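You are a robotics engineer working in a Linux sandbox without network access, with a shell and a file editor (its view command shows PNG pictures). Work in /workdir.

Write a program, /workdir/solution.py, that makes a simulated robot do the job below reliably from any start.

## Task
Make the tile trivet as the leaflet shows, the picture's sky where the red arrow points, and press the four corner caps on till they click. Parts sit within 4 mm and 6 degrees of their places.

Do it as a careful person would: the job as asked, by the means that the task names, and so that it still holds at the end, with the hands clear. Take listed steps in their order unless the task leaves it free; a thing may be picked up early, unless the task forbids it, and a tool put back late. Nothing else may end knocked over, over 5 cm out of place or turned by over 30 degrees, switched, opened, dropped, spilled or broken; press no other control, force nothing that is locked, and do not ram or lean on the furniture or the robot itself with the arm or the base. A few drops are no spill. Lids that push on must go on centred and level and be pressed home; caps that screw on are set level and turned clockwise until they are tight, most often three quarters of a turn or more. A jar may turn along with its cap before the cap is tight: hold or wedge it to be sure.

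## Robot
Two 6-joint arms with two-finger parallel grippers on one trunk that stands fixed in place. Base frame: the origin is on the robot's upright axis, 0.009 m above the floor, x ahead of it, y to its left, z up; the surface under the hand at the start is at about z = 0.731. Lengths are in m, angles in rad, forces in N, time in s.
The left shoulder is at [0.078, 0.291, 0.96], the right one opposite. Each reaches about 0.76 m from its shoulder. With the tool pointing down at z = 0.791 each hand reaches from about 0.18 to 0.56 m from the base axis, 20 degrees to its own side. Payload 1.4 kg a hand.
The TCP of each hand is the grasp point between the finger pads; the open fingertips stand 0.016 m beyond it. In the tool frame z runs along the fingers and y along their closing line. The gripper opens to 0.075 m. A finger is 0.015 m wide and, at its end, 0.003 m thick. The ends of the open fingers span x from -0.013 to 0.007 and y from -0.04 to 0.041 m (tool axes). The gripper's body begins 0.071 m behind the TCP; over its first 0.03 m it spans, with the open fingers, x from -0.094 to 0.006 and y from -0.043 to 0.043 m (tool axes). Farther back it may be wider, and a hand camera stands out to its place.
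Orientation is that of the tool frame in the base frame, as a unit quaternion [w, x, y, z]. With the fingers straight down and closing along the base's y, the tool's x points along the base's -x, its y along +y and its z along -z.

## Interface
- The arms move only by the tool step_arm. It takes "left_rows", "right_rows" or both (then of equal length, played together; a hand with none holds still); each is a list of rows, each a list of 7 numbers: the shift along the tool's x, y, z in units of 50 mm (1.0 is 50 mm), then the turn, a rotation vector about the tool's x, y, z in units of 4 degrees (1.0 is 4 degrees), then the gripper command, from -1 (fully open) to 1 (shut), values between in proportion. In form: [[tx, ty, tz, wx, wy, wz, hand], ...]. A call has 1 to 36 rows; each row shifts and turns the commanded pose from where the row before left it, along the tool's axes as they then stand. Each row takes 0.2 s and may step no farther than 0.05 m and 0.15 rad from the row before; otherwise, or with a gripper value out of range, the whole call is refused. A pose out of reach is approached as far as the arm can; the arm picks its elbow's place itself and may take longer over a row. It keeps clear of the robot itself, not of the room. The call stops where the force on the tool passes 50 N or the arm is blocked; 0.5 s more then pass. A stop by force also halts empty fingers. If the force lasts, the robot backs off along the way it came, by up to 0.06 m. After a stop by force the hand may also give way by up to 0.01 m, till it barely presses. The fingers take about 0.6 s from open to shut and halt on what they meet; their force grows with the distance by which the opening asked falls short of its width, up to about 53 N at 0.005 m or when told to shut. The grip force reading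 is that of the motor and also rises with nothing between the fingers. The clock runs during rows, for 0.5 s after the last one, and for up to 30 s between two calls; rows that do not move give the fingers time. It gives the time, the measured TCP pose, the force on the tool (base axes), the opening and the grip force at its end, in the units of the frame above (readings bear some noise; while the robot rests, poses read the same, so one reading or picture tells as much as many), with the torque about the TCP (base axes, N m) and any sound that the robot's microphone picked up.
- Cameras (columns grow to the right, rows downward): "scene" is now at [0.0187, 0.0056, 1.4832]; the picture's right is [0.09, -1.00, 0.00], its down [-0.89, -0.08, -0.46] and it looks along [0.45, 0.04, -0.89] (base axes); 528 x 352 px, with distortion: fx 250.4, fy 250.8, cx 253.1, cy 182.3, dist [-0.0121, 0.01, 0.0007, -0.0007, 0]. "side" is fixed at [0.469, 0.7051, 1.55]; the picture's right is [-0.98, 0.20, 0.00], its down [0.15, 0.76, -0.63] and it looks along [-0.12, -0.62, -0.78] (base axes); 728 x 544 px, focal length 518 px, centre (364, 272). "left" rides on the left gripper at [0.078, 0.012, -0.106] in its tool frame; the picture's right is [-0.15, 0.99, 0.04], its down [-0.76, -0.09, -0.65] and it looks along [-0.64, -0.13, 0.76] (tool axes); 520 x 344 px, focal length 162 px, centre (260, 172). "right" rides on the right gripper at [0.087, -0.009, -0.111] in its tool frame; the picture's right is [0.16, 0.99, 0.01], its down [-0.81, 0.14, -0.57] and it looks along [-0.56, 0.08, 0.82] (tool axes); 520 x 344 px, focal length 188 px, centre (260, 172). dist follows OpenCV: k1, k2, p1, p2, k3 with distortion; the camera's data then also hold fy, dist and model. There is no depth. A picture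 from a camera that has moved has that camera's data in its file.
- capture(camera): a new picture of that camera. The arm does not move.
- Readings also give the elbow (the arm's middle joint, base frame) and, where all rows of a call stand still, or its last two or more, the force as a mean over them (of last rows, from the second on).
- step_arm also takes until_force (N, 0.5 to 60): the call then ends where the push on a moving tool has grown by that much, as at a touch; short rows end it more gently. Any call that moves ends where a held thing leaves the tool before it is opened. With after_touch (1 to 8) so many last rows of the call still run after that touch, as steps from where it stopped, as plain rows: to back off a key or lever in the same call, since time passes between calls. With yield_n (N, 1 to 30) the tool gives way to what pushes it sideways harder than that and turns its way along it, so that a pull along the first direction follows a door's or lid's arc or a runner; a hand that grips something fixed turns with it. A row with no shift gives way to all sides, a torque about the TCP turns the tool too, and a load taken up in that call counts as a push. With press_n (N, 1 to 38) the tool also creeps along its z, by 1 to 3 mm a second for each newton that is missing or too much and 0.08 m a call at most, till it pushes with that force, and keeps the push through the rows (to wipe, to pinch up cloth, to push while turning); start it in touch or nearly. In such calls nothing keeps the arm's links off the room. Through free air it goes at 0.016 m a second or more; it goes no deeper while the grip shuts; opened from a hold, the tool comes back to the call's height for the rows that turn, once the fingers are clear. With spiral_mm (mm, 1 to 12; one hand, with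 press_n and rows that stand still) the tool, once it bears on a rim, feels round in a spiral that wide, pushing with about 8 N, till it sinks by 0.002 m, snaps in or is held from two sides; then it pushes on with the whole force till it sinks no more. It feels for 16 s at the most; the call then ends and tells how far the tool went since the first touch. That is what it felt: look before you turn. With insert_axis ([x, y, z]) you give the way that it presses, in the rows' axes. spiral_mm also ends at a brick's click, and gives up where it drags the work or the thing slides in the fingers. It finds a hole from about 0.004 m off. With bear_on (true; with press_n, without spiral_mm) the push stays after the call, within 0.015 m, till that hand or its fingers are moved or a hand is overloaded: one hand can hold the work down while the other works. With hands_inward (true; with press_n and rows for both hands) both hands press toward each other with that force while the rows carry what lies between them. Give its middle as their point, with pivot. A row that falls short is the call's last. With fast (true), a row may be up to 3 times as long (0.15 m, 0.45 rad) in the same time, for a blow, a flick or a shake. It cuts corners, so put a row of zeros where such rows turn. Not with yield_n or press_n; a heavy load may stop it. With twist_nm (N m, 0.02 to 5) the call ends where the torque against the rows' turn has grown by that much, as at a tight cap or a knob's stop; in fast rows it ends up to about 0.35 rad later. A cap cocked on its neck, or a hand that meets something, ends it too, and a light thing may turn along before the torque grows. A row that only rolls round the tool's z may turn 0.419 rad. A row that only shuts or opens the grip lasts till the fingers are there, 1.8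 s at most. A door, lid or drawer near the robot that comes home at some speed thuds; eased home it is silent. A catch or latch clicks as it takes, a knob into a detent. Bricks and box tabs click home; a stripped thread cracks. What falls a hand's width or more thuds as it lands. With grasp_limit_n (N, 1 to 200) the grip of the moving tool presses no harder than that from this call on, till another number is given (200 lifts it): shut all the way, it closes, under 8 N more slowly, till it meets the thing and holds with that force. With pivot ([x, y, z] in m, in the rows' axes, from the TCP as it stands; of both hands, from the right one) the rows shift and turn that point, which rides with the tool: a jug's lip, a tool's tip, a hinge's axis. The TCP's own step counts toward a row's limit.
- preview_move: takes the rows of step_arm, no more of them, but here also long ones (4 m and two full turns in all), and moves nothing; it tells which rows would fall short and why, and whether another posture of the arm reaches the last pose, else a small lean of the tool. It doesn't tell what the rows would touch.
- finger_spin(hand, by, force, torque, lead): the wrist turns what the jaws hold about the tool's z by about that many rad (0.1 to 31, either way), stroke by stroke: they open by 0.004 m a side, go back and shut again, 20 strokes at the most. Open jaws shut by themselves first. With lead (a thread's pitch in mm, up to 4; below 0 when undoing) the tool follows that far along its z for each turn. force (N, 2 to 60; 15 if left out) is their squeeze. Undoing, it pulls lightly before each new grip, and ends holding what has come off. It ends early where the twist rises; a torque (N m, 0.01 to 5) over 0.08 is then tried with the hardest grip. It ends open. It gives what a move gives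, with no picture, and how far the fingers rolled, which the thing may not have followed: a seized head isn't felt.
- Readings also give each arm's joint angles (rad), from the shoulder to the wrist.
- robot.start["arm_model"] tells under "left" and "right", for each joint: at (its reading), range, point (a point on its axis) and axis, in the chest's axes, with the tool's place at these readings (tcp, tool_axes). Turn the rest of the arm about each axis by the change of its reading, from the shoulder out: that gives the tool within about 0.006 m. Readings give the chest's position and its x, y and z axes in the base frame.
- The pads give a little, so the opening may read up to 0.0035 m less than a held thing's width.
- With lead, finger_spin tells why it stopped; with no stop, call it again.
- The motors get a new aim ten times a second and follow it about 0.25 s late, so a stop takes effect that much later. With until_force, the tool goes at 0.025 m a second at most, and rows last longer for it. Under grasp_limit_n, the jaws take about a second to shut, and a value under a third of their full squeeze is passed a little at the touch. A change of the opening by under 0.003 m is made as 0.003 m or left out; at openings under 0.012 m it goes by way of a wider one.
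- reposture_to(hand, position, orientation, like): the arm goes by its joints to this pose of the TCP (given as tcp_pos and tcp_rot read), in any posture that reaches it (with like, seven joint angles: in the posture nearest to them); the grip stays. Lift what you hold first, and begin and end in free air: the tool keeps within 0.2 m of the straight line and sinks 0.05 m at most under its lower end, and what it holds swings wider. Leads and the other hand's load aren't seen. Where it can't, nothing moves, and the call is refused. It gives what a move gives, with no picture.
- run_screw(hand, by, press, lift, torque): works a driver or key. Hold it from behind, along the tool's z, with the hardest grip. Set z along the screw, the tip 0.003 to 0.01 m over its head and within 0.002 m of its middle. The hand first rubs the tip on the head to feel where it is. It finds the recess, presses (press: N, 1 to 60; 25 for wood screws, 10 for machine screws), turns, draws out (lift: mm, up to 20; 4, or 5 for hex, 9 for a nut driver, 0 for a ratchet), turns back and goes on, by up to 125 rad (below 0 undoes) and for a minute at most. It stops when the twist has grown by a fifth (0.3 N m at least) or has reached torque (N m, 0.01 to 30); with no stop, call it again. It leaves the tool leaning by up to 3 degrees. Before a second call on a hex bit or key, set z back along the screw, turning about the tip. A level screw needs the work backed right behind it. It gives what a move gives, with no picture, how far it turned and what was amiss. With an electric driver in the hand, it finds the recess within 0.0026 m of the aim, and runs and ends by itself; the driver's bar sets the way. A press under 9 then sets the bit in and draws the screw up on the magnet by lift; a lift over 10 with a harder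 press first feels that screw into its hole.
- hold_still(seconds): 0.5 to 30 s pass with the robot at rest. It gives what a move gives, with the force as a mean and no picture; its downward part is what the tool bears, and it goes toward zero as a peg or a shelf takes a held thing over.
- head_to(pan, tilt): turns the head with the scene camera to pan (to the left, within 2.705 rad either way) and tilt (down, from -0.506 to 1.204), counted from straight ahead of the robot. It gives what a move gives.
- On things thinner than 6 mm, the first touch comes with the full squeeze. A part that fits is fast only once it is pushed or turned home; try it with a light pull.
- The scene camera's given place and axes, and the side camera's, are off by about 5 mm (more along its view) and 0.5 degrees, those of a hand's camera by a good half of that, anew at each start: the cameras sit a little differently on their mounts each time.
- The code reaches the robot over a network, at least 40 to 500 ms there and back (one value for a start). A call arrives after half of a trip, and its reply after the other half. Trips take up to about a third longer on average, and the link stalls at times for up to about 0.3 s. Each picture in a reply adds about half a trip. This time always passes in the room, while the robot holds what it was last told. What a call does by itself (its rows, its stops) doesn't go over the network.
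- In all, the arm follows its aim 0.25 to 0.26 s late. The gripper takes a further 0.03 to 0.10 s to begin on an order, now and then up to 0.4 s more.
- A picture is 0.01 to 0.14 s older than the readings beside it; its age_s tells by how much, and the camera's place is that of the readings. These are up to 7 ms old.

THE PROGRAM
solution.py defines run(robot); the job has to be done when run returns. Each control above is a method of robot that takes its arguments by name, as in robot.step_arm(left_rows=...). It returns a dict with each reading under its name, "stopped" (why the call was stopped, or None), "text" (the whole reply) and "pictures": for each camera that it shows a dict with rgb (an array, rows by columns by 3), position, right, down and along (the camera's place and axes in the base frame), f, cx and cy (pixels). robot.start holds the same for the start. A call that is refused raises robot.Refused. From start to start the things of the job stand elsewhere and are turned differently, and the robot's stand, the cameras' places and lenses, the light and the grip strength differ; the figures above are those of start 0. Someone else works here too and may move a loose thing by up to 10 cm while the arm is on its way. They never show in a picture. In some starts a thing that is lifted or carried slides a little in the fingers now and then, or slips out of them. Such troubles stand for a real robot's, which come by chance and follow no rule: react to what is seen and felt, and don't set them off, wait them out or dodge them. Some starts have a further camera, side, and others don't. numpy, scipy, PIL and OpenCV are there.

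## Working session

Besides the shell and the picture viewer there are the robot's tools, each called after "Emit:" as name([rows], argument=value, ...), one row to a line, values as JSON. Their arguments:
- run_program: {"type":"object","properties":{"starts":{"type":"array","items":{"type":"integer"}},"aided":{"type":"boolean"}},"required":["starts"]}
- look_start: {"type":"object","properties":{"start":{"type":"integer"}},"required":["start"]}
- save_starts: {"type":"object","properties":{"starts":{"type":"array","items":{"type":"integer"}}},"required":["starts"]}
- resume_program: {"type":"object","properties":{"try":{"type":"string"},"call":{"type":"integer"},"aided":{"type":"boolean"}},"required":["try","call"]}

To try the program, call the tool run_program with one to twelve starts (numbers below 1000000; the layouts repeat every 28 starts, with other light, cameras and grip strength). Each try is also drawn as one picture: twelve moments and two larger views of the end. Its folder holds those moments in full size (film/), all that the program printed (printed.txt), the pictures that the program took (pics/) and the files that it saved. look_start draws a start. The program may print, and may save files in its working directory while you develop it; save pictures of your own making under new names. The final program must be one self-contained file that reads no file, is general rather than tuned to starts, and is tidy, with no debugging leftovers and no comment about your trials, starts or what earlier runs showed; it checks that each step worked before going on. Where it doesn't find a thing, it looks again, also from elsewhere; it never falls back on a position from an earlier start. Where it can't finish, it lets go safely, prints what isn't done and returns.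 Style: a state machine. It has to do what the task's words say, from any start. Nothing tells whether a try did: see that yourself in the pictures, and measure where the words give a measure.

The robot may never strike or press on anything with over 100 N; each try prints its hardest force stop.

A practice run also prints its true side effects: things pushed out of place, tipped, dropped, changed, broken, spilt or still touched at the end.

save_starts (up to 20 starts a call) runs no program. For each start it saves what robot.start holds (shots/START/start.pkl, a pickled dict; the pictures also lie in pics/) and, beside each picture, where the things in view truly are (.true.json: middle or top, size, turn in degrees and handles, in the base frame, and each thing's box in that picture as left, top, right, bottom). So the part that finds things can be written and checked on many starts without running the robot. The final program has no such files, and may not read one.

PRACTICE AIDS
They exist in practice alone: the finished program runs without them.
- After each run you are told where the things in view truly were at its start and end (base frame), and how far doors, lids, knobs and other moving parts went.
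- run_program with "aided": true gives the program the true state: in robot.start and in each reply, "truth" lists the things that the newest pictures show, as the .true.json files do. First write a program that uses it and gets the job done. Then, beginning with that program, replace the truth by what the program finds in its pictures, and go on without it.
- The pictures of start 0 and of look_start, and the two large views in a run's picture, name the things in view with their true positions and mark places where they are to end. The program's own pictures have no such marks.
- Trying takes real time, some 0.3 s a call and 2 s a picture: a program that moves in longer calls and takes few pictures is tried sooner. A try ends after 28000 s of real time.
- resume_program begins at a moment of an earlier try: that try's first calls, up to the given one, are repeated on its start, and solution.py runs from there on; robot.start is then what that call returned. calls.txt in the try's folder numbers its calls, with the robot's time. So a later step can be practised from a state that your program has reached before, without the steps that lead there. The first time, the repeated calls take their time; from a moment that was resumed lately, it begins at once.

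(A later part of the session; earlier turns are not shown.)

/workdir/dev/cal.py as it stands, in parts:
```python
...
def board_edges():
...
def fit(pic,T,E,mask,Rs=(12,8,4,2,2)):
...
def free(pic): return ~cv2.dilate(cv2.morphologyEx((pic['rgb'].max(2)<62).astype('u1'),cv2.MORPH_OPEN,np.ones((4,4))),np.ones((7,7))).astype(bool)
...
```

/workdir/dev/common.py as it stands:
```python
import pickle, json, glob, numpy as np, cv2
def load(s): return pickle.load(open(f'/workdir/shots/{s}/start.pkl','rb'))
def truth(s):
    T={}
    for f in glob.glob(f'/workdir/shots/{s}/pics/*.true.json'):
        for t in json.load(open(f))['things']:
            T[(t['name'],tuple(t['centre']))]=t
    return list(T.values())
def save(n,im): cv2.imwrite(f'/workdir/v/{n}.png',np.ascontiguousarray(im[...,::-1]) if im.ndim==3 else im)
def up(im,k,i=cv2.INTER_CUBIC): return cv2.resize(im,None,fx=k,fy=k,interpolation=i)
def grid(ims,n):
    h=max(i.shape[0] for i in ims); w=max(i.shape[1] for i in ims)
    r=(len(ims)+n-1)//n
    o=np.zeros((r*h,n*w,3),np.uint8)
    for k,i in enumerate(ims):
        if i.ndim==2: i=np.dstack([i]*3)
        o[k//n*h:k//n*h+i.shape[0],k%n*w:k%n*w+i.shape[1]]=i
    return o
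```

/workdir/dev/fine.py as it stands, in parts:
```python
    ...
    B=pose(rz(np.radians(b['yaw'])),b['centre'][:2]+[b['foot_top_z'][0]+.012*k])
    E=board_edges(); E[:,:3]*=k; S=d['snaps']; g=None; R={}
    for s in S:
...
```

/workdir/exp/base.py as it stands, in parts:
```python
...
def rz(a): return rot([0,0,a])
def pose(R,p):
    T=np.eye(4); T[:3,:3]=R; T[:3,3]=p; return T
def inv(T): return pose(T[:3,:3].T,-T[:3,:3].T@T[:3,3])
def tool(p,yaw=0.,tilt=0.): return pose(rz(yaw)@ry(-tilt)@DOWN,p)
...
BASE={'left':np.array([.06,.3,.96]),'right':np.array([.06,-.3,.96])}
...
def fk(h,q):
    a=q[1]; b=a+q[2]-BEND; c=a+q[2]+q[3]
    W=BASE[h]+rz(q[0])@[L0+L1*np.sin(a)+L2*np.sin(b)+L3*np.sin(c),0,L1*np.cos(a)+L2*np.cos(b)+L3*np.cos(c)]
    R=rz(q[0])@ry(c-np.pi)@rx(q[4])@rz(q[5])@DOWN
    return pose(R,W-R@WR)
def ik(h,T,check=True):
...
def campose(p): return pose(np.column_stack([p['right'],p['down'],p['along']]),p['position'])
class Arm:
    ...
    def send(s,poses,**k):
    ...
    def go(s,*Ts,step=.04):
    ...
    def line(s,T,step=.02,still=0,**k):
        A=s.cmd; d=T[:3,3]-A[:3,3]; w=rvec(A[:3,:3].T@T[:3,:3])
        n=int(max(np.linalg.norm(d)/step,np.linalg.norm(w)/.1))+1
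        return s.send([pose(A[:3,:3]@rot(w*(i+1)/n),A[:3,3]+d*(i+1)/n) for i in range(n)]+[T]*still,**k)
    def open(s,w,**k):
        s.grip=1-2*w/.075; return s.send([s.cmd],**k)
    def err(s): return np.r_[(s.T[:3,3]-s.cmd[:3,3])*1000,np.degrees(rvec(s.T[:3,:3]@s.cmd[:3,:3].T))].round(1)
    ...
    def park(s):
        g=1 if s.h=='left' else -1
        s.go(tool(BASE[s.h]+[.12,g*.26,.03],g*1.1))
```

```bash
cd /workdir/dev; sed -i "s/g=None; R={}/g=min((s for s in pickle.load(open('cal21.pkl','rb'))[0] if s['h']=='left'),key=lambda g:np.abs(np.subtract(g['q'],S[0]['q'])).sum()); R={}/" fine.py; python3 fine.py ../runs/005_start21
```

```text
0 true-cmd [-1.08  3.31  1.73] [0. 0. 0.] true-read [0. 0. 0.] rot [0. 0. 0.]
step0  0.5  1.0  1.5  2.0  2.5  3.0  3.5  4.0  3.5  3.0  2.5  2.0  1.5  1.0  0.5  0.0 -0.5 -1.0 -1.5 -2.0 -2.5 -3.0 -2.5 -2.0 -1.5 -1.0 -0.5  0.0
step0  0.3  0.3  0.9  0.9  2.4  2.4  3.7  3.8  3.8  3.7  3.7  2.0  2.0  0.6  0.4 -1.0 -1.0 -2.2 -2.8 -2.8 -3.9 -3.8 -3.8 -3.8 -3.7 -3.7 -1.2 -1.1
step0  0.7  0.7  1.3  1.3  2.7  2.7  3.9  3.9  3.9  3.9  3.9  2.4  2.4  0.6  0.6 -0.6 -0.6 -1.6 -2.4 -2.4 -3.4 -3.4 -3.4 -3.4 -3.3 -3.3 -0.6 -0.6
step0 true-cmd [-0.29  2.1  -1.59] [0.77 0.84 2.7 ] true-read [0.15 0.22 0.26] rot [0.18 0.32 0.1 ]
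step1  0.5  1.0  1.5  2.0  2.5  3.0  3.5  4.0  3.5  3.0  2.5  2.0  1.5  1.0  0.5 -0.0 -0.5 -1.0 -1.5 -2.0 -2.5 -3.0 -2.5 -2.0 -1.5 -1.0 -0.5 -0.0
step1  1.2  1.9  2.0  2.0  2.0  3.3  3.1  3.5  3.3  3.3  2.8  2.8  2.5  2.3  1.5  1.6  1.0  0.4  0.4 -0.1 -0.7 -1.7 -1.7 -1.3 -1.2 -1.1 -0.6 -0.6
step1  1.4  1.4  1.7  1.7  1.7  2.2  2.2  2.4  2.4  2.4  2.4  2.4  2.4  2.4  2.2  2.2  1.8  1.3  1.3  0.9  0.2 -0.8 -0.8 -0.8 -0.8 -0.9 -0.9 -0.9
step1 true-cmd [-0.61  0.68 -0.19] [0.63 1.35 1.27] true-read [0.38 0.68 0.14] rot [0.1  0.12 0.06]
step2  0.5  1.0  1.5  2.0  2.5  3.0  3.5  4.0  3.5  3.0  2.5  2.0  1.5  1.0  0.5  0.0 -0.5 -1.0 -1.5 -2.0 -2.5 -3.0 -2.5 -2.0 -1.5 -1.0 -0.5  0.0
step2  1.6  1.6  0.3  0.2  0.2  0.2  0.2  0.9  1.1  0.8  0.8  0.8 -0.0 -0.0 -0.1 -0.3 -0.2 -0.2 -0.2 -0.3 -0.1 -0.1 -0.1 -0.1 -0.0 -0.1 -0.0 -0.0
step2  1.5  1.5 -0.1 -0.1 -0.1 -0.1 -0.1  0.4  0.3  0.3  0.3  0.3 -0.4 -0.4 -0.3 -0.3 -0.3 -0.2 -0.2 -0.2 -0.2 -0.1 -0.1 -0.1 -0.1 -0.1 -0.0 -0.0
step2 true-cmd [-1.13 -0.25 -0.45] [0.64 0.34 1.95] true-read [0.1  0.22 0.21] rot [0.07 0.16 0.  ]
uni true-cmd [0.25 0.92 1.59] [0.73 0.78 0.45] true-read [0.18 0.32 0.17] rot [0.04 0.06 0.06]
dith true-cmd [ 0.39 -0.38 -0.83] [0.56 0.53 1.03] true-read [0.27 0.39 0.14] rot [0.08 0.12 0.07]
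direct true-cmd [ 0.66 -2.35  0.52] [0.61 1.01 1.8 ] true-read [0.28 0.51 0.21] rot [0.1  0.2  0.03]
still true-cmd [ 1.51 -1.24  1.26] [0. 0. 0.] true-read [0. 0. 0.] rot [0.01 0.   0.  ]
hold true-cmd [ 1.51 -1.24  1.25] [0. 0. 0.] true-read [0. 0. 0.] rot [0.01 0.   0.  ]
top true-cmd [ 1.39 -2.2   0.15] [0.49 0.81 0.59] true-read [0.23 0.51 0.11] rot [0.03 0.08 0.02]
d5 true-cmd [ 1.52 -2.29  2.34] [0.36 0.84 0.75] true-read [0.29 0.73 0.15] rot [0.03 0.06 0.02]
d15 true-cmd [ 2.09 -2.55  3.55] [0.75 0.65 0.74] true-read [0.23 0.54 0.18] rot [0.03 0.05 0.02]
[ 0.19 -0.11 -2.23 -0.07  0.   -3.27  0.45 -0.26 -2.26  0.39 -0.24 -2.66 -0.31  0.12 -3.6 ]
[  0.01   0.03 -12.32   0.42  -0.06 -11.44   1.2   -0.66 -11.33   1.64  -0.91 -11.26   0.23  -0.18 -11.64]
```

```bash
cd /workdir; cat > exp/e3.py <<'E'
def run(robot):
    A={h:Arm(robot,h) for h in ('left','right')}; L=A['left']; R=A['right']
    tr=robot.start['truth']; b=tr[0]; zt=b['foot_top_z'][0]
    c=np.array(b['centre']); c[2]=zt+.012
    out=[]; log=open('log.txt','w')
    def snap(a,tag):
        s=a.snap(tag); s['F']=a.F; s['other']=[x.T.copy() for x in A.values()]; out.append(s)
    def say(a,tag): print(tag,(a.cmd[:3,3]*1000).round(1),a.err(),a.F,a.r['stopped'],file=log)
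    try:
        R.park(); a=L
        T0=tool(c+[.05,0,.07],-.1,.3); a.go(T0); q=ik('left',T0); snap(a,'0')
        for j in range(6):
            for d in [1]*9+[-1]*16+[1]*7:
                q[j]+=d*.0015; a.send([fk('left',q)]); snap(a,'j%d'%j)
        # leaflet
        L.go(tool([.56,.1,.88],0,.35)); snap(L,'leaf'); L.go(tool([.62,.05,.93],0,.9)); snap(L,'leaf')
        L.go(tool([.66,.1,1.03],0,1.0)); snap(L,'leaf');L.go(tool([.66,.02,1.03],0,1.0)); snap(L,'leaf')
        L.go(tool([.4,.2,.9],0,0))
        tiles=[(t['name'],t['centre'],t['yaw']) for t in tr if 'tile' in t['name']]+[('path tile',[.425,-.31,.747],0)]
        for h in A:
            a=A[h]
            if h=='right': L.park(); a.go(tool([.4,-.3,.9],0,0))
            for n,p,y in tiles:
                if (p[1]>0)!=(h=='left'): continue
                az=np.arctan2(*(p-BASE[h])[1::-1])
                for yaw in (az-.4,az+.4):
                    for t in np.arange(.3,1,.05):
                        T=tool(p+rz(yaw)@[.03,0,.06],yaw,t)
                        if ik(h,T) is not None and ik(h,T)[2]>.45: break
                    else: continue
                    a.go(T); snap(a,n)
        R.go(tool([.62,-.31,.9],0,.8)); snap(R,'card')
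        R.go(tool([.45,-.25,.9],0,0))
        for p,t in (([.40,-.22,.80],.4),([.385,-.22,.79],.6),([.41,-.22,.79],0)): R.go(tool(p,0,t)); snap(R,'cap')
        R.go(tool([.4,-.25,.95],0,0))
        L.go(tool([.4,.2,.95],0,0)); L.open(.04)
        R.go(tool([.4,-.1,.93],np.pi/2,.7))
        for yaw in (0,-np.pi/2,np.pi/4):
            L.go(tool([.42,.03,.87],yaw,0)) if yaw>=0 else L.go(tool([.42,.07,.87],0,0),tool([.42,.07,.87],yaw,0))
            snap(R,'hand'); L.go(tool([.42,.1,.87],yaw,0))
        R.go(tool([.4,-.25,.95],0,0)); R.park()
        # touch
        a=L; a.open(0.02); p=c+[-.03,0,.03]; a.go(tool(p+[0,0,.05],0,0)); a.line(tool(p)); say(a,'above')
        for i in range(14):
            p[2]-=.002; a.line(tool(p),still=2); say(a,'down'); snap(a,'down')
        p[2]=c[2]+.035; a.line(tool(p)); say(a,'up')
        for f in (2,4,8):
            a.line(tool(p-[0,0,.05]),step=.003,until_force=f); say(a,'until%d'%f); print(a.r['text'][:200] if f==4 else '',file=log); snap(a,'until')
            a.cmd=a.T.copy(); a.send([a.cmd]*2); say(a,'still'); a.line(tool(p)); say(a,'up')
        a.line(tool(p-[0,0,.016])); a.send([a.cmd]*10,press_n=12); say(a,'press'); print(a.r['text'][:300],file=log)
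        a.cmd=a.T.copy(); snap(a,'press')
        T=a.cmd.copy(); T[:3,3]+=[-.02,0,0]; a.line(T,step=.004,press_n=12); say(a,'drag'); snap(a,'drag'); print(out[-1]['truth'][0],file=log)
        a.cmd=a.T.copy(); T=a.cmd.copy(); T[2,3]+=.05; a.line(T); say(a,'up')
    finally:
        pickle.dump(dict(snaps=out,truth=tr),open('d.pkl','wb')); log.close()
E
cat exp/base.py exp/e3.py > solution.py
```

```text
(no output)
```

Emit:
run_program(starts=[21], aided=true)

```text
start 21: the program crashed; ended at 285 s after 393 calls; force stops 0; side effects: none; picture: runs/006_start21/film.png
truly, at the start (base frame, m): trivet board middle [0.463, 0.075, 0.76], turned -91.0 degrees; short rail middle [0.378, 0.373, 0.749], turned -93.0 degrees; long rail middle [0.25, 0.076, 0.749], turned -92.0 degrees; short rail middle [0.343, -0.194, 0.749], turned -95.0 degrees; long rail middle [0.294, -0.009, 0.749], turned -94.0 degrees; sun tile middle [0.42, -0.132, 0.747], turned 84.0 degrees; cloud tile middle [0.306, 0.275, 0.747], turned 152.0 degrees; balloon tile middle [0.571, -0.242, 0.747], turned -99.0 degrees; birds tile middle [0.645, 0.305, 0.747], turned 24.0 degrees; peak tile middle [0.546, 0.353, 0.747], turned 96.0 degrees; ridge tile middle [0.588, -0.144, 0.747], turned -11.0 degrees; basket tile middle [0.519, -0.339, 0.747], turned -25.0 degrees; house tile middle [0.462, 0.299, 0.747], turned 100.0 degrees; swan tile middle [0.474, -0.232, 0.747], turned 6.0 degrees; boat tile middle [0.438, 0.368, 0.747], turned 88.0 degrees; fir tile middle [0.502, 0.44, 0.747], turned -78.0 degrees
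truly, at the end (base frame, m): trivet board middle [0.463, 0.075, 0.76], turned -91.0 degrees; short rail middle [0.378, 0.373, 0.749], turned -93.0 degrees; long rail middle [0.25, 0.076, 0.749], turned -92.0 degrees; short rail middle [0.343, -0.194, 0.749], turned -95.0 degrees; long rail middle [0.294, -0.009, 0.749], turned -94.0 degrees; sun tile middle [0.42, -0.132, 0.747], turned 84.0 degrees; cloud tile middle [0.306, 0.275, 0.747], turned 152.0 degrees; balloon tile middle [0.571, -0.242, 0.747], turned -99.0 degrees; birds tile middle [0.645, 0.305, 0.747], turned 24.0 degrees; peak tile middle [0.546, 0.353, 0.747], turned 96.0 degrees; ridge tile middle [0.588, -0.144, 0.747], turned -11.0 degrees; basket tile middle [0.519, -0.339, 0.747], turned -25.0 degrees; house tile middle [0.462, 0.299, 0.747], turned 100.0 degrees; swan tile middle [0.474, -0.232, 0.747], turned 6.0 degrees; boat tile middle [0.438, 0.368, 0.747], turned 88.0 degrees; fir tile middle [0.502, 0.44, 0.747], turned -78.0 degrees
Traceback (most recent call last):
  File "solution.py", line 92, in run
    L.go(tool([.66,.1,1.03],0,1.0)); snap(L,'leaf');L.go(tool([.66,.02,1.03],0,1.0)); snap(L,'leaf')
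                                                    ~~~~^^^^^^^^^^^^^^^^^^^^^^^^^^^^
  File "solution.py", line 57, in go
    P=[A]+[fk(s.h,q0+(q1-q0)*(i+1)/n) for i in range(n)]
                      ~~^~~
TypeError: unsupported operand type(s) for -: 'NoneType' and 'float'
```

```bash
cd /workdir/dev; cat ../runs/006*/log.txt; cat > fine2.py <<'E'
from cal import *
d=pickle.load(open('../runs/006_start21/d.pkl','rb')); b=d['truth'][0]; k=(b['size'][0]+b['size'][1])/.436
B=pose(rz(np.radians(b['yaw'])),b['centre'][:2]+[b['foot_top_z'][0]+.012*k])
E=board_edges(); E[:,:3]*=k; S=[s for s in d['snaps'] if s['tag'][0] in '0j' or s['tag'] in('down','until','press')]; R={}
G=[s for s in pickle.load(open('cal21.pkl','rb'))[0] if s['h']=='left']
for s in S:
    g=min(G,key=lambda g:np.abs(np.subtract(g['q'],s['q'])).sum())
    pic=s['pic']; C0=campose(pic)
    T=inv(C0@inv(campose(g['pic']))@g['C'])@B
    T,e,r,m,n=fit(pic,T,E,free(pic),(8,4,2,2)); s['C']=B@inv(T)
    X=inv(campose(S[0]['pic']))@S[0]['T']
    s['v']=np.array([ik('left',s['cmd']),ik('left',C0@X),ik('left',campose(S[0]['pic'])@inv(S[0]['C'])@s['C']@X)])*1000
    R.setdefault(s['tag'],[]).append(s['v']-S[0]['v'][0])
    if s['tag'] in('down','until','press'): print(s['tag'],((inv(B)@s['C']@X)[:3,3]*1000).round(1),end='; ')
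for j in range(6):
    print()
    for i in range(3): print(j,' '.join('%4.1f'%x for x in np.array(R['j%d'%j])[:,i,j]))
    print('   others',np.array(R['j%d'%j])[:,1].std(0).round(1))
E
python3 fine2.py
```

```text
0  1.5  3.0  4.5  6.0  7.5  9.0 10.5 12.0 13.5 12.0 10.5  9.0  7.5  6.0  4.5  3.0  1.5  0.0 -1.5 -3.0 -4.5 -6.0 -7.5 -9.0 -10.5 -9.0 -7.5 -6.0 -4.5 -3.0 -1.5  0.0
0  3.3  4.1  4.6  5.3  7.0  8.6  8.6 10.6 13.1 12.4 11.3 10.8  9.4  9.4  7.2  6.7  6.7  3.2  1.8 -0.2 -2.0 -2.0 -2.0 -5.9 -5.7 -5.7 -5.2 -4.4 -3.7 -2.0 -2.0 -1.3
0  3.1  3.1  3.1  3.1  3.0  4.4  4.4  6.2  7.9  7.9  7.8  7.9  7.9  7.9  6.9  7.0  7.0  3.6  1.8 -0.0 -2.4 -2.4 -2.4 -5.7 -5.8 -5.8 -5.7 -5.7 -5.6 -5.6 -5.6 -5.5
   others [6.  1.1 3.7 3.9 0.8 1.4]

1  1.5  3.0  4.5  6.0  7.5  9.0 10.5 12.0 13.5 12.0 10.5  9.0  7.5  6.0  4.5  3.0  1.5  0.0 -1.5 -3.0 -4.5 -6.0 -7.5 -9.0 -10.5 -9.0 -7.5 -6.0 -4.5 -3.0 -1.5  0.0
1 -0.5 -0.4 -2.3  3.9  4.7  6.0  5.0  5.2  8.9  9.0  8.7  8.5  8.5  7.0  7.5  7.6  7.3  7.1  5.8  5.8  5.8  5.7  5.7  6.3 -3.7 -3.1 -3.2 -3.0 -3.2 -3.0 -3.2 -2.6
1 -0.7 -1.0 -1.3  5.0  5.1  4.6  4.4  4.6  8.4  8.4  8.4  8.8  8.9  6.9  7.3  7.1  6.8  6.9  6.5  6.5  6.6  6.4  6.5  6.6 -2.7 -2.7 -2.4 -2.3 -3.0 -3.0 -2.4 -2.6
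   others [0.5 4.6 4.7 4.8 0.7 0.6]

2  1.5  3.0  4.5  6.0  7.5  9.0 10.5 12.0 13.5 12.0 10.5  9.0  7.5  6.0  4.5  3.0  1.5  0.0 -1.5 -3.0 -4.5 -6.0 -7.5 -9.0 -10.5 -9.0 -7.5 -6.0 -4.5 -3.0 -1.5  0.0
2 11.4 11.4 16.2 19.8 19.8 21.2 31.4 16.7 16.3 16.3 14.4  9.0  8.5  6.1  1.3  1.0 -4.0 -2.7 -3.9  1.0  0.8  0.3 -7.1 -14.4 -18.4 -3.9 -4.1 -1.6  7.3  5.8  5.8  5.8
2 11.0 11.0 16.6 19.5 19.9 23.8 31.8 17.9 17.9 17.3 14.5  9.4  9.4  7.9  2.6  2.3 -3.6 -2.2 -3.5  1.9 -0.3  0.0 -5.5 -14.4 -18.4 -4.8 -5.1 -1.4  6.1  7.0  6.5  6.7
   others [ 0.5  2.2 10.7  6.4  0.8  0.3]

3  1.5  3.0  4.5  6.0  7.5  9.0 10.5 12.0 13.5 12.0 10.5  9.0  7.5  6.0  4.5  3.0  1.5  0.0 -1.5 -3.0 -4.5 -6.0 -7.5 -9.0 -10.5 -9.0 -7.5 -6.0 -4.5 -3.0 -1.5  0.0
3 -1.2 -3.3 -0.8 -0.8  1.9  1.8  5.8  5.8  9.9 14.8 14.8 16.2 16.2 17.9 12.6 13.7 13.7 -0.7 -0.9 -0.9 -0.4 -0.2 -0.0 -0.0 -14.0 -13.7 -13.7 -13.7 -11.3 -11.3 -11.3 -1.5
3 -1.4 -3.1 -1.2 -1.4  1.7  2.0  6.5  6.4  9.6 14.3 14.1 14.7 15.0 17.7 12.1 13.9 13.5 -0.8 -0.5 -0.7  0.2 -0.2 -0.0  0.0 -13.5 -13.7 -13.8 -13.5 -11.9 -11.8 -12.1 -2.5
   others [0.5 1.  6.  9.8 0.7 0.2]

4  1.5  3.0  4.5  6.0  7.5  9.0 10.5 12.0 13.5 12.0 10.5  9.0  7.5  6.0  4.5  3.0  1.5  0.0 -1.5 -3.0 -4.5 -6.0 -7.5 -9.0 -10.5 -9.0 -7.5 -6.0 -4.5 -3.0 -1.5  0.0
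4  3.1  3.1  3.1  3.1  3.1  3.1 14.1 14.2 14.2 14.2 14.2 14.2 14.2  9.4  8.9  9.3  9.3  4.8  4.8  4.8  4.8  1.4  1.5  1.5  1.5  1.5  1.5  1.5  1.5  1.5  2.0  2.5
4  3.9  4.0  4.0  4.1  4.4  4.4 14.7 14.6 14.7 14.8 14.7 14.7 14.6 10.3 10.3 10.2 10.1  6.6  6.6  6.6  6.6  3.5  3.4  3.5  3.4  3.4  3.4  3.4  3.4  3.4  3.4  3.4
   others [0.5 0.6 2.7 2.4 4.9 1.4]

5  1.5  3.0  4.5  6.0  7.5  9.0 10.5 12.0 13.5 12.0 10.5  9.0  7.5  6.0  4.5  3.0  1.5  0.0 -1.5 -3.0 -4.5 -6.0 -7.5 -9.0 -10.5 -9.0 -7.5 -6.0 -4.5 -3.0 -1.5  0.0
5  2.3  2.3  2.3  2.3  2.3  7.0  7.0  7.0  7.0  7.0  7.0  7.0  7.0  6.2  6.2  6.2  6.2  6.2 -1.8 -1.9 -1.9 -1.9 -1.9 -10.1 -10.1 -9.9 -9.9 -9.9 -4.4 -4.3 -4.3 -4.3
5  1.5  1.5  1.4  1.5  1.5  6.2  6.2  6.2  6.2  6.2  6.2  6.2  6.2  5.6  5.6  5.6  5.5  5.6 -2.4 -2.3 -2.4 -2.4 -2.4 -10.4 -10.4 -10.1 -10.1 -10.1 -4.8 -4.8 -4.9 -4.8
   others [0.4 1.  4.  3.7 0.7 6.1]
```

```bash
cd /workdir; python3 - <<'E'
s=open('exp/base.py').read()
s=s.replace("            n=1\n","            if q1 is None: print('unreachable',T[:3,3]); return\n            n=1\n")
open('exp/base.py','w').write(s)
s=open('exp/e3.py').read()
i=s.index("        for j in range(6):"); j=s.index("        # leaflet")
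s=s[:i]+'''        def series(tag,f,n):
            V=[]
            for i in range(n): f(i); V.append(np.r_[a.err()[:3],(ik('left',a.T)-ik('left',a.cmd))*1000])
            print(tag,file=log)
            for k,v in enumerate(np.array(V).T[:7]): print('  ',' '.join(('%4.1f' if k<3 else '%4.0f')%x for x in v),file=log)
        def sh(d): return pose(a.cmd[:3,:3],a.cmd[:3,3]+np.array(d)/1000)
        series('tiny',lambda i:a.send([sh([.01,0,0])]),16)
        series('0.2',lambda i:a.send([sh([0,.2*(-1)**i,0])]),16)
        series('1',lambda i:a.send([sh([0,1*(-1)**i,0])]),20)
        series('5',lambda i:a.send([sh([0,0,6]),sh([0,0,6]),sh([0,0,0])]),20)
        series('slow',lambda i:a.send([sh([0,0,z]) for z in (8,8,7,6,5,4,3,2,1,0)]),12)
'''+s[j:]
open('exp/e3.py','w').write(s)
E
cat exp/base.py exp/e3.py > solution.py
```

```text
(no output)
```

Emit:
run_program(starts=[21], aided=true)

```text
start 21: the program ran to its end; ended at 297 s after 219 calls; force stops 0; side effects: the hand isn't clear of tv board; picture: runs/007_start21/film.png
truly, at the start (base frame, m): trivet board middle [0.463, 0.075, 0.76], turned -91.0 degrees; short rail middle [0.378, 0.373, 0.749], turned -93.0 degrees; long rail middle [0.25, 0.076, 0.749], turned -92.0 degrees; short rail middle [0.343, -0.194, 0.749], turned -95.0 degrees; long rail middle [0.294, -0.009, 0.749], turned -94.0 degrees; sun tile middle [0.42, -0.132, 0.747], turned 84.0 degrees; cloud tile middle [0.306, 0.275, 0.747], turned 152.0 degrees; balloon tile middle [0.571, -0.242, 0.747], turned -99.0 degrees; birds tile middle [0.645, 0.305, 0.747], turned 24.0 degrees; peak tile middle [0.546, 0.353, 0.747], turned 96.0 degrees; ridge tile middle [0.588, -0.144, 0.747], turned -11.0 degrees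; basket tile middle [0.519, -0.339, 0.747], turned -25.0 degrees; house tile middle [0.462, 0.299, 0.747], turned 100.0 degrees; swan tile middle [0.474, -0.232, 0.747], turned 6.0 degrees; boat tile middle [0.438, 0.368, 0.747], turned 88.0 degrees; fir tile middle [0.502, 0.44, 0.747], turned -78.0 degrees
truly, at the end (base frame, m): trivet board middle [0.463, 0.075, 0.76], turned -91.0 degrees; short rail middle [0.378, 0.373, 0.749], turned -93.0 degrees; long rail middle [0.25, 0.076, 0.749], turned -92.0 degrees; short rail middle [0.343, -0.194, 0.749], turned -95.0 degrees; long rail middle [0.294, -0.009, 0.749], turned -94.0 degrees; sun tile middle [0.42, -0.132, 0.747], turned 84.0 degrees; cloud tile middle [0.306, 0.275, 0.747], turned 152.0 degrees; balloon tile middle [0.571, -0.242, 0.747], turned -99.0 degrees; birds tile middle [0.645, 0.305, 0.747], turned 24.0 degrees; peak tile middle [0.546, 0.353, 0.747], turned 96.0 degrees; ridge tile middle [0.588, -0.144, 0.747], turned -11.0 degrees; basket tile middle [0.519, -0.339, 0.747], turned -25.0 degrees; house tile middle [0.462, 0.299, 0.747], turned 100.0 degrees; swan tile middle [0.474, -0.232, 0.747], turned 6.0 degrees; boat tile middle [0.438, 0.368, 0.747], turned 88.0 degrees; fir tile middle [0.502, 0.44, 0.747], turned -78.0 degrees
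unreachable [0.66 0.02 1.03]
STOP stopped in row 5 (left hand): the force on the tool changed by as much as was asked; the commanded pose now lies on the row's line, as far along as the tool got
STOP stopped in row 10 (left hand): the force on the tool changed by as much as was asked; the commanded pose now lies on the row's line, as far along as the tool got
STOP stopped in row 13 (left hand): the force on the tool changed by as much as was asked; the commanded pose now lies on the row's line, as far along as the tool got
```

```bash
cd /workdir/dev; cat ../runs/007*/log.txt; sed -i 's/006_/007_/; /^for j in range(6)/,$d' fine2.py; python3 fine2.py
```

```text
tiny
    0.6  0.6  0.6  0.6  0.6  0.5  0.5  0.5  0.5  0.5  0.5  0.5  0.5  0.5  0.5  0.4
    1.3  1.3  1.3  1.3  1.3  1.3  1.3  1.3  1.3  1.3  1.3  1.3  1.3  1.3  1.3  1.3
    2.3  2.3  2.3  2.3  2.3  2.3  2.3  2.3  2.3  2.3  2.3  2.3  2.3  2.3  2.3  2.3
      4    4    4    4    4    4    4    4    4    4    4    4    4    4    4    4
     -1   -1   -2   -2   -2   -2   -2   -2   -2   -2   -2   -2   -2   -2   -2   -2
     -7   -7   -7   -7   -6   -6   -6   -6   -6   -6   -6   -6   -6   -6   -6   -6
      9    9    9    9    9    9    9    9    9    9    9    9    9    9    9    9
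0.2
    0.4  0.4  0.4  0.4  0.4  0.5  0.2  0.2  0.2  0.2  0.2  0.2  0.2  0.2  0.2  0.2
    1.0  1.2  1.0  1.2  1.0  0.8  0.5  0.7  0.5  0.7  0.5  0.7  0.5  0.7  0.5  0.7
    2.2  2.3  2.3  2.3  2.3  2.7  2.5  2.5  2.5  2.5  2.5  2.5  2.5  2.5  2.5  2.4
      4    4    4    4    4    3    2    3    2    3    2    3    2    3    2    3
     -1   -2   -1   -2   -1   -3   -3   -4   -3   -4   -3   -4   -3   -4   -3   -4
     -7   -6   -7   -6   -7   -5   -4   -3   -4   -3   -4   -3   -4   -3   -4   -3
      9    9    9    9    9    7    6    6    6    6    6    6    6    6    6    6
1
    0.3  0.2  0.4  0.3  0.5  0.1  0.4  0.3  0.4  0.0  0.3  0.2  0.3 -0.1  0.1  0.2  0.8  0.2  0.6  0.3
    0.1  0.9  0.1  0.9  0.1  0.4 -0.1  0.7 -0.1  0.2 -0.2  0.6 -0.2  0.4 -0.3  0.5  0.6 -0.0 -0.2  0.3
    2.5  2.4  2.5  2.3  2.5  2.3  2.5  2.3  2.5  2.2  2.4  2.3  2.4  2.3  2.0  1.4  2.2  2.1  2.0  1.5
      2    3    2    3    2    2    1    3    1    2    1    2    1    2    1    2    3    1    1    2
     -2   -4   -2   -4   -1   -4   -1   -3   -1   -3   -1   -4   -1   -4   -2   -2   -1   -2    0   -2
     -6   -2   -7   -2   -8   -3   -8   -3   -8   -3   -7   -3   -7   -1   -5   -1   -7   -5   -9   -3
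      8    5    8    5    8    6    8    6    8    5    8    6    8    5    6    3    7    6    8    4
5
    0.5  0.7  1.1  1.0  1.4  0.8  0.5  0.5  0.7  1.0  1.1  1.0  1.2  0.6  1.4  0.3  0.8  1.0  0.3  0.4
   -0.2  0.3 -0.2 -0.0 -0.0  0.7 -0.3 -0.3  0.6 -0.5 -0.7 -0.2 -0.1  0.6 -0.2 -0.1  0.1 -0.5 -0.1 -0.6
    2.6  1.6  3.0  2.8  3.3  2.6  2.1  2.6  2.0  2.8  3.0  2.8  2.8  2.3  3.5  2.5  2.9  2.9  2.4  2.3
      1    2    2    2    2    3    1    1    3    1    1    2    2    3    2    1    2    1    1    0
     -1   -2   -4   -2   -3   -1   -2   -3   -1   -3   -3   -2   -4   -2   -3   -2   -4   -1   -2    0
     -9   -2   -4   -6   -6   -8   -4   -5   -6   -4   -6   -7   -4   -6   -8   -7   -5   -9   -7  -10
      9    1    3    5    4    8    3    5    6    2    4    6    2    7    5    8    5    7    8    9
slow
    0.1  0.4  1.0  1.0  1.1  1.1  1.4  1.7  1.5  1.2  0.7  1.2
   -0.0 -0.2  0.4  0.1 -0.4 -0.3 -0.7 -0.7 -0.7 -0.8 -0.4 -0.6
    1.8  2.0  2.7  1.4  1.4  1.6  1.2  1.2  0.4 -0.2 -2.1 -1.2
      1    1    2    2    2    2    1    1    2    0    1    1
     -2   -0   -2    2    0   -0    3    2    4    4    6    5
     -3   -7   -6   -9   -6   -6   -9   -7   -8   -7   -2   -4
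      5    7    6    7    2    2    3    0    1   -0   -4   -4
above [433.  75. 783.] [ 1.9 -0.9 -1.6 -0.1 -0.5  0.3] [-0.9 -0.2  1. ] None
down [433.  75. 781.] [ 1.2 -0.7 -1.2 -0.1 -0.5  0.3] [-0.1 -0.6 -0.7] None
down [433.  75. 779.] [ 1.1 -0.4 -1.7 -0.1 -0.5  0.3] [ 0.1 -0.5 -0.2] None
down [433.  75. 777.] [ 1.2 -0.6 -1.8 -0.1 -0.5  0.3] [-0.9  0.3  1. ] None
down [433.  75. 775.] [ 1.4 -0.8 -1.1 -0.1 -0.5  0.3] [0.4 0.5 1.7] None
down [433.  75. 773.] [ 1.5 -0.9  0.8 -0.1 -0.5  0.3] [-0.8  0.   1.2] None
down [433.  75. 771.] [ 1.7 -0.6  2.7 -0.1 -0.5  0.3] [ 0.  -1.   3.2] None
down [433.  75. 769.] [ 1.6 -0.8  4.6 -0.1 -0.5  0.3] [ 1.2 -1.1  3.1] None
down [433.  75. 767.] [ 1.5 -0.9  6.4 -0.1 -0.5  0.3] [-0.6 -0.3  3.5] None
down [433.  75. 765.] [ 1.5 -0.9  8.4 -0.1 -0.5  0.3] [-1.5  0.8  3.9] None
down [433.  75. 763.] [ 1.3 -0.9 10.3 -0.1 -0.5  0.3] [0.2 1.2 5.1] None
down [433.  75. 761.] [ 1.3 -0.8 12.2 -0.1 -0.5  0.2] [-0.3  0.7  5.7] None
down [433.  75. 759.] [ 1.3 -0.8 14.1 -0.1 -0.5  0.2] [-0.9  1.   5.4] None
down [433.  75. 757.] [ 1.5 -0.5 16.1 -0.1 -0.5  0.2] [-0.5  1.4  7.2] None
down [433.  75. 755.] [ 1.4 -0.8 17.9 -0.1 -0.5  0.2] [-1.2  1.8  8.8] None
up [433.  75. 788.] [ -3.7   1.8 -12.2   0.5   0.8   0.1] [-2.   0.8 -0.2] None
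until2 [433.  75. 738.] [ 0.3 -0.2 36.3  0.  -0.1  0.1] [-0.2  0.  -0.2] stopped in row 5 (left hand): the force on the tool changed by as much as was asked; the commanded pose now lies on the row's line, as far along as the tool got

still [433.3  74.8 774.3] [ 0.   0.  -0.1  0.   0.   0. ] [ 0.5  0.6 -0.1] None
up [433.  75. 788.] [-2.9  1.8 -5.5  0.3  0.6  0.1] [-0.3 -0.1 -0.9] None
until4 [433.  75. 738.] [-0.3 -0.3 35.7 -0.1 -0.1  0.1] [-2.1  0.9  0.9] stopped in row 10 (left hand): the force on the tool changed by as much as was asked; the commanded pose now lies on the row's line, as far along as the tool got
time_s: 280.0
left_tcp_pos: [0.4327, 0.0747, 0.7737]
left_tcp_rot: [0.001, -0.001, 1.0, -0.001]
left_contact_force: [-2.1, 0.9, 0.9]
left_wrist_torque: [0.0, -0.03, -0.01]
left_width: 0.02
left_grip_f
still [432.7  74.7 773.7] [ 0.4  0.4  0.2 -0.  -0.1  0.1] [-0.5 -0.3  1.1] None
up [433.  75. 788.] [-2.8  1.6 -5.8  0.6  0.9 -0.2] [-2.9  1.8  0.2] None
until8 [433.  75. 738.] [-0.2 -0.1 36.   0.1  0.2 -0.2] [1.  0.1 3.2] stopped in row 13 (left hand): the force on the tool changed by as much as was asked; the commanded pose now lies on the row's line, as far along as the tool got

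still [432.8  74.9 774. ] [ 0.   0.3  0.   0.1 -0.  -0. ] [-0.1  0.5  2.9] None
up [433.  75. 788.] [-0.9  0.1 -5.3  0.3  0.3  0.2] [ 2.9 -2.6 -1.2] None
press [433.  75. 772.] [ 1.6 -0.9  0.3 -0.2 -0.5  0.3] [-0.7  0.4 10.8] None
time_s: 292.4
left_tcp_pos: [0.4346, 0.0741, 0.7723]
left_tcp_rot: [0.004, -0.003, 1.0, -0.002]
left_contact_force: [-0.7, 0.4, 10.8]
left_mean force: [-1.08, 1.09, 7.44]
left_wrist_torque: [-0.07, 0.08, 0.02]
left_width: 0.0198
left_grip_force: 0.1
left_joint angles: [0.496, 0.979, 0.0, 1.213, 0.93
drag [414.6  74.1 772.3] [17.8 -1.   0.2 -1.1 -3.1 -0.2] [ 3.1  1.9 14. ] None
{'name': 'trivet board', 'centre': [0.463, 0.075, 0.76], 'size': [0.256, 0.205, 0.038], 'yaw': -91.0, 'tilt': 0, 'foot_top_z': [0.741, 0.779]}
up [432.4  73.1 822.5] [-18.8   6.4 -39.8   2.3   4.2   0.1] [ 1.8 -1.5 -1.6] None
down [  3.7 -26.7  23. ]; down [  3.6 -26.9  20.2]; down [  3.6 -26.8  18.3]; down [  3.7 -26.7  17. ]; down [  3.7 -26.7  17. ]; down [  3.7 -26.7  17. ]; down [  3.7 -26.7  17. ]; down [  3.7 -26.7  16.9]; down [  3.7 -26.7  16.9]; down [  3.7 -26.7  16.9]; down [  3.7 -26.7  16.9]; down [  3.7 -26.7  16.9]; down [  3.8 -26.7  16.9]; down [  3.8 -26.7  16.9]; until [  3.3 -27.9  17.2]; until [  3.2 -28.   17. ]; until [  3.  -28.6  17. ]; press [  4.4 -26.7  16.9]; 
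```

```bash
cd /workdir/dev; python3 -c "
from common import *
S=pickle.load(open('../runs/007_start21/d.pkl','rb'))['snaps']
g=lambda t:[s['pic']['rgb'] for s in S if s['tag']==t]
r=lambda i:np.ascontiguousarray(i[::-1,::-1])
save('a',grid([up(r(i),2) for i in g('leaf')[1:]+g('card')+g('cap')[2:]],2))
save('b',grid([up(r(i),2) for i in g('hand')],2))
"
```

```text
(no output)
```

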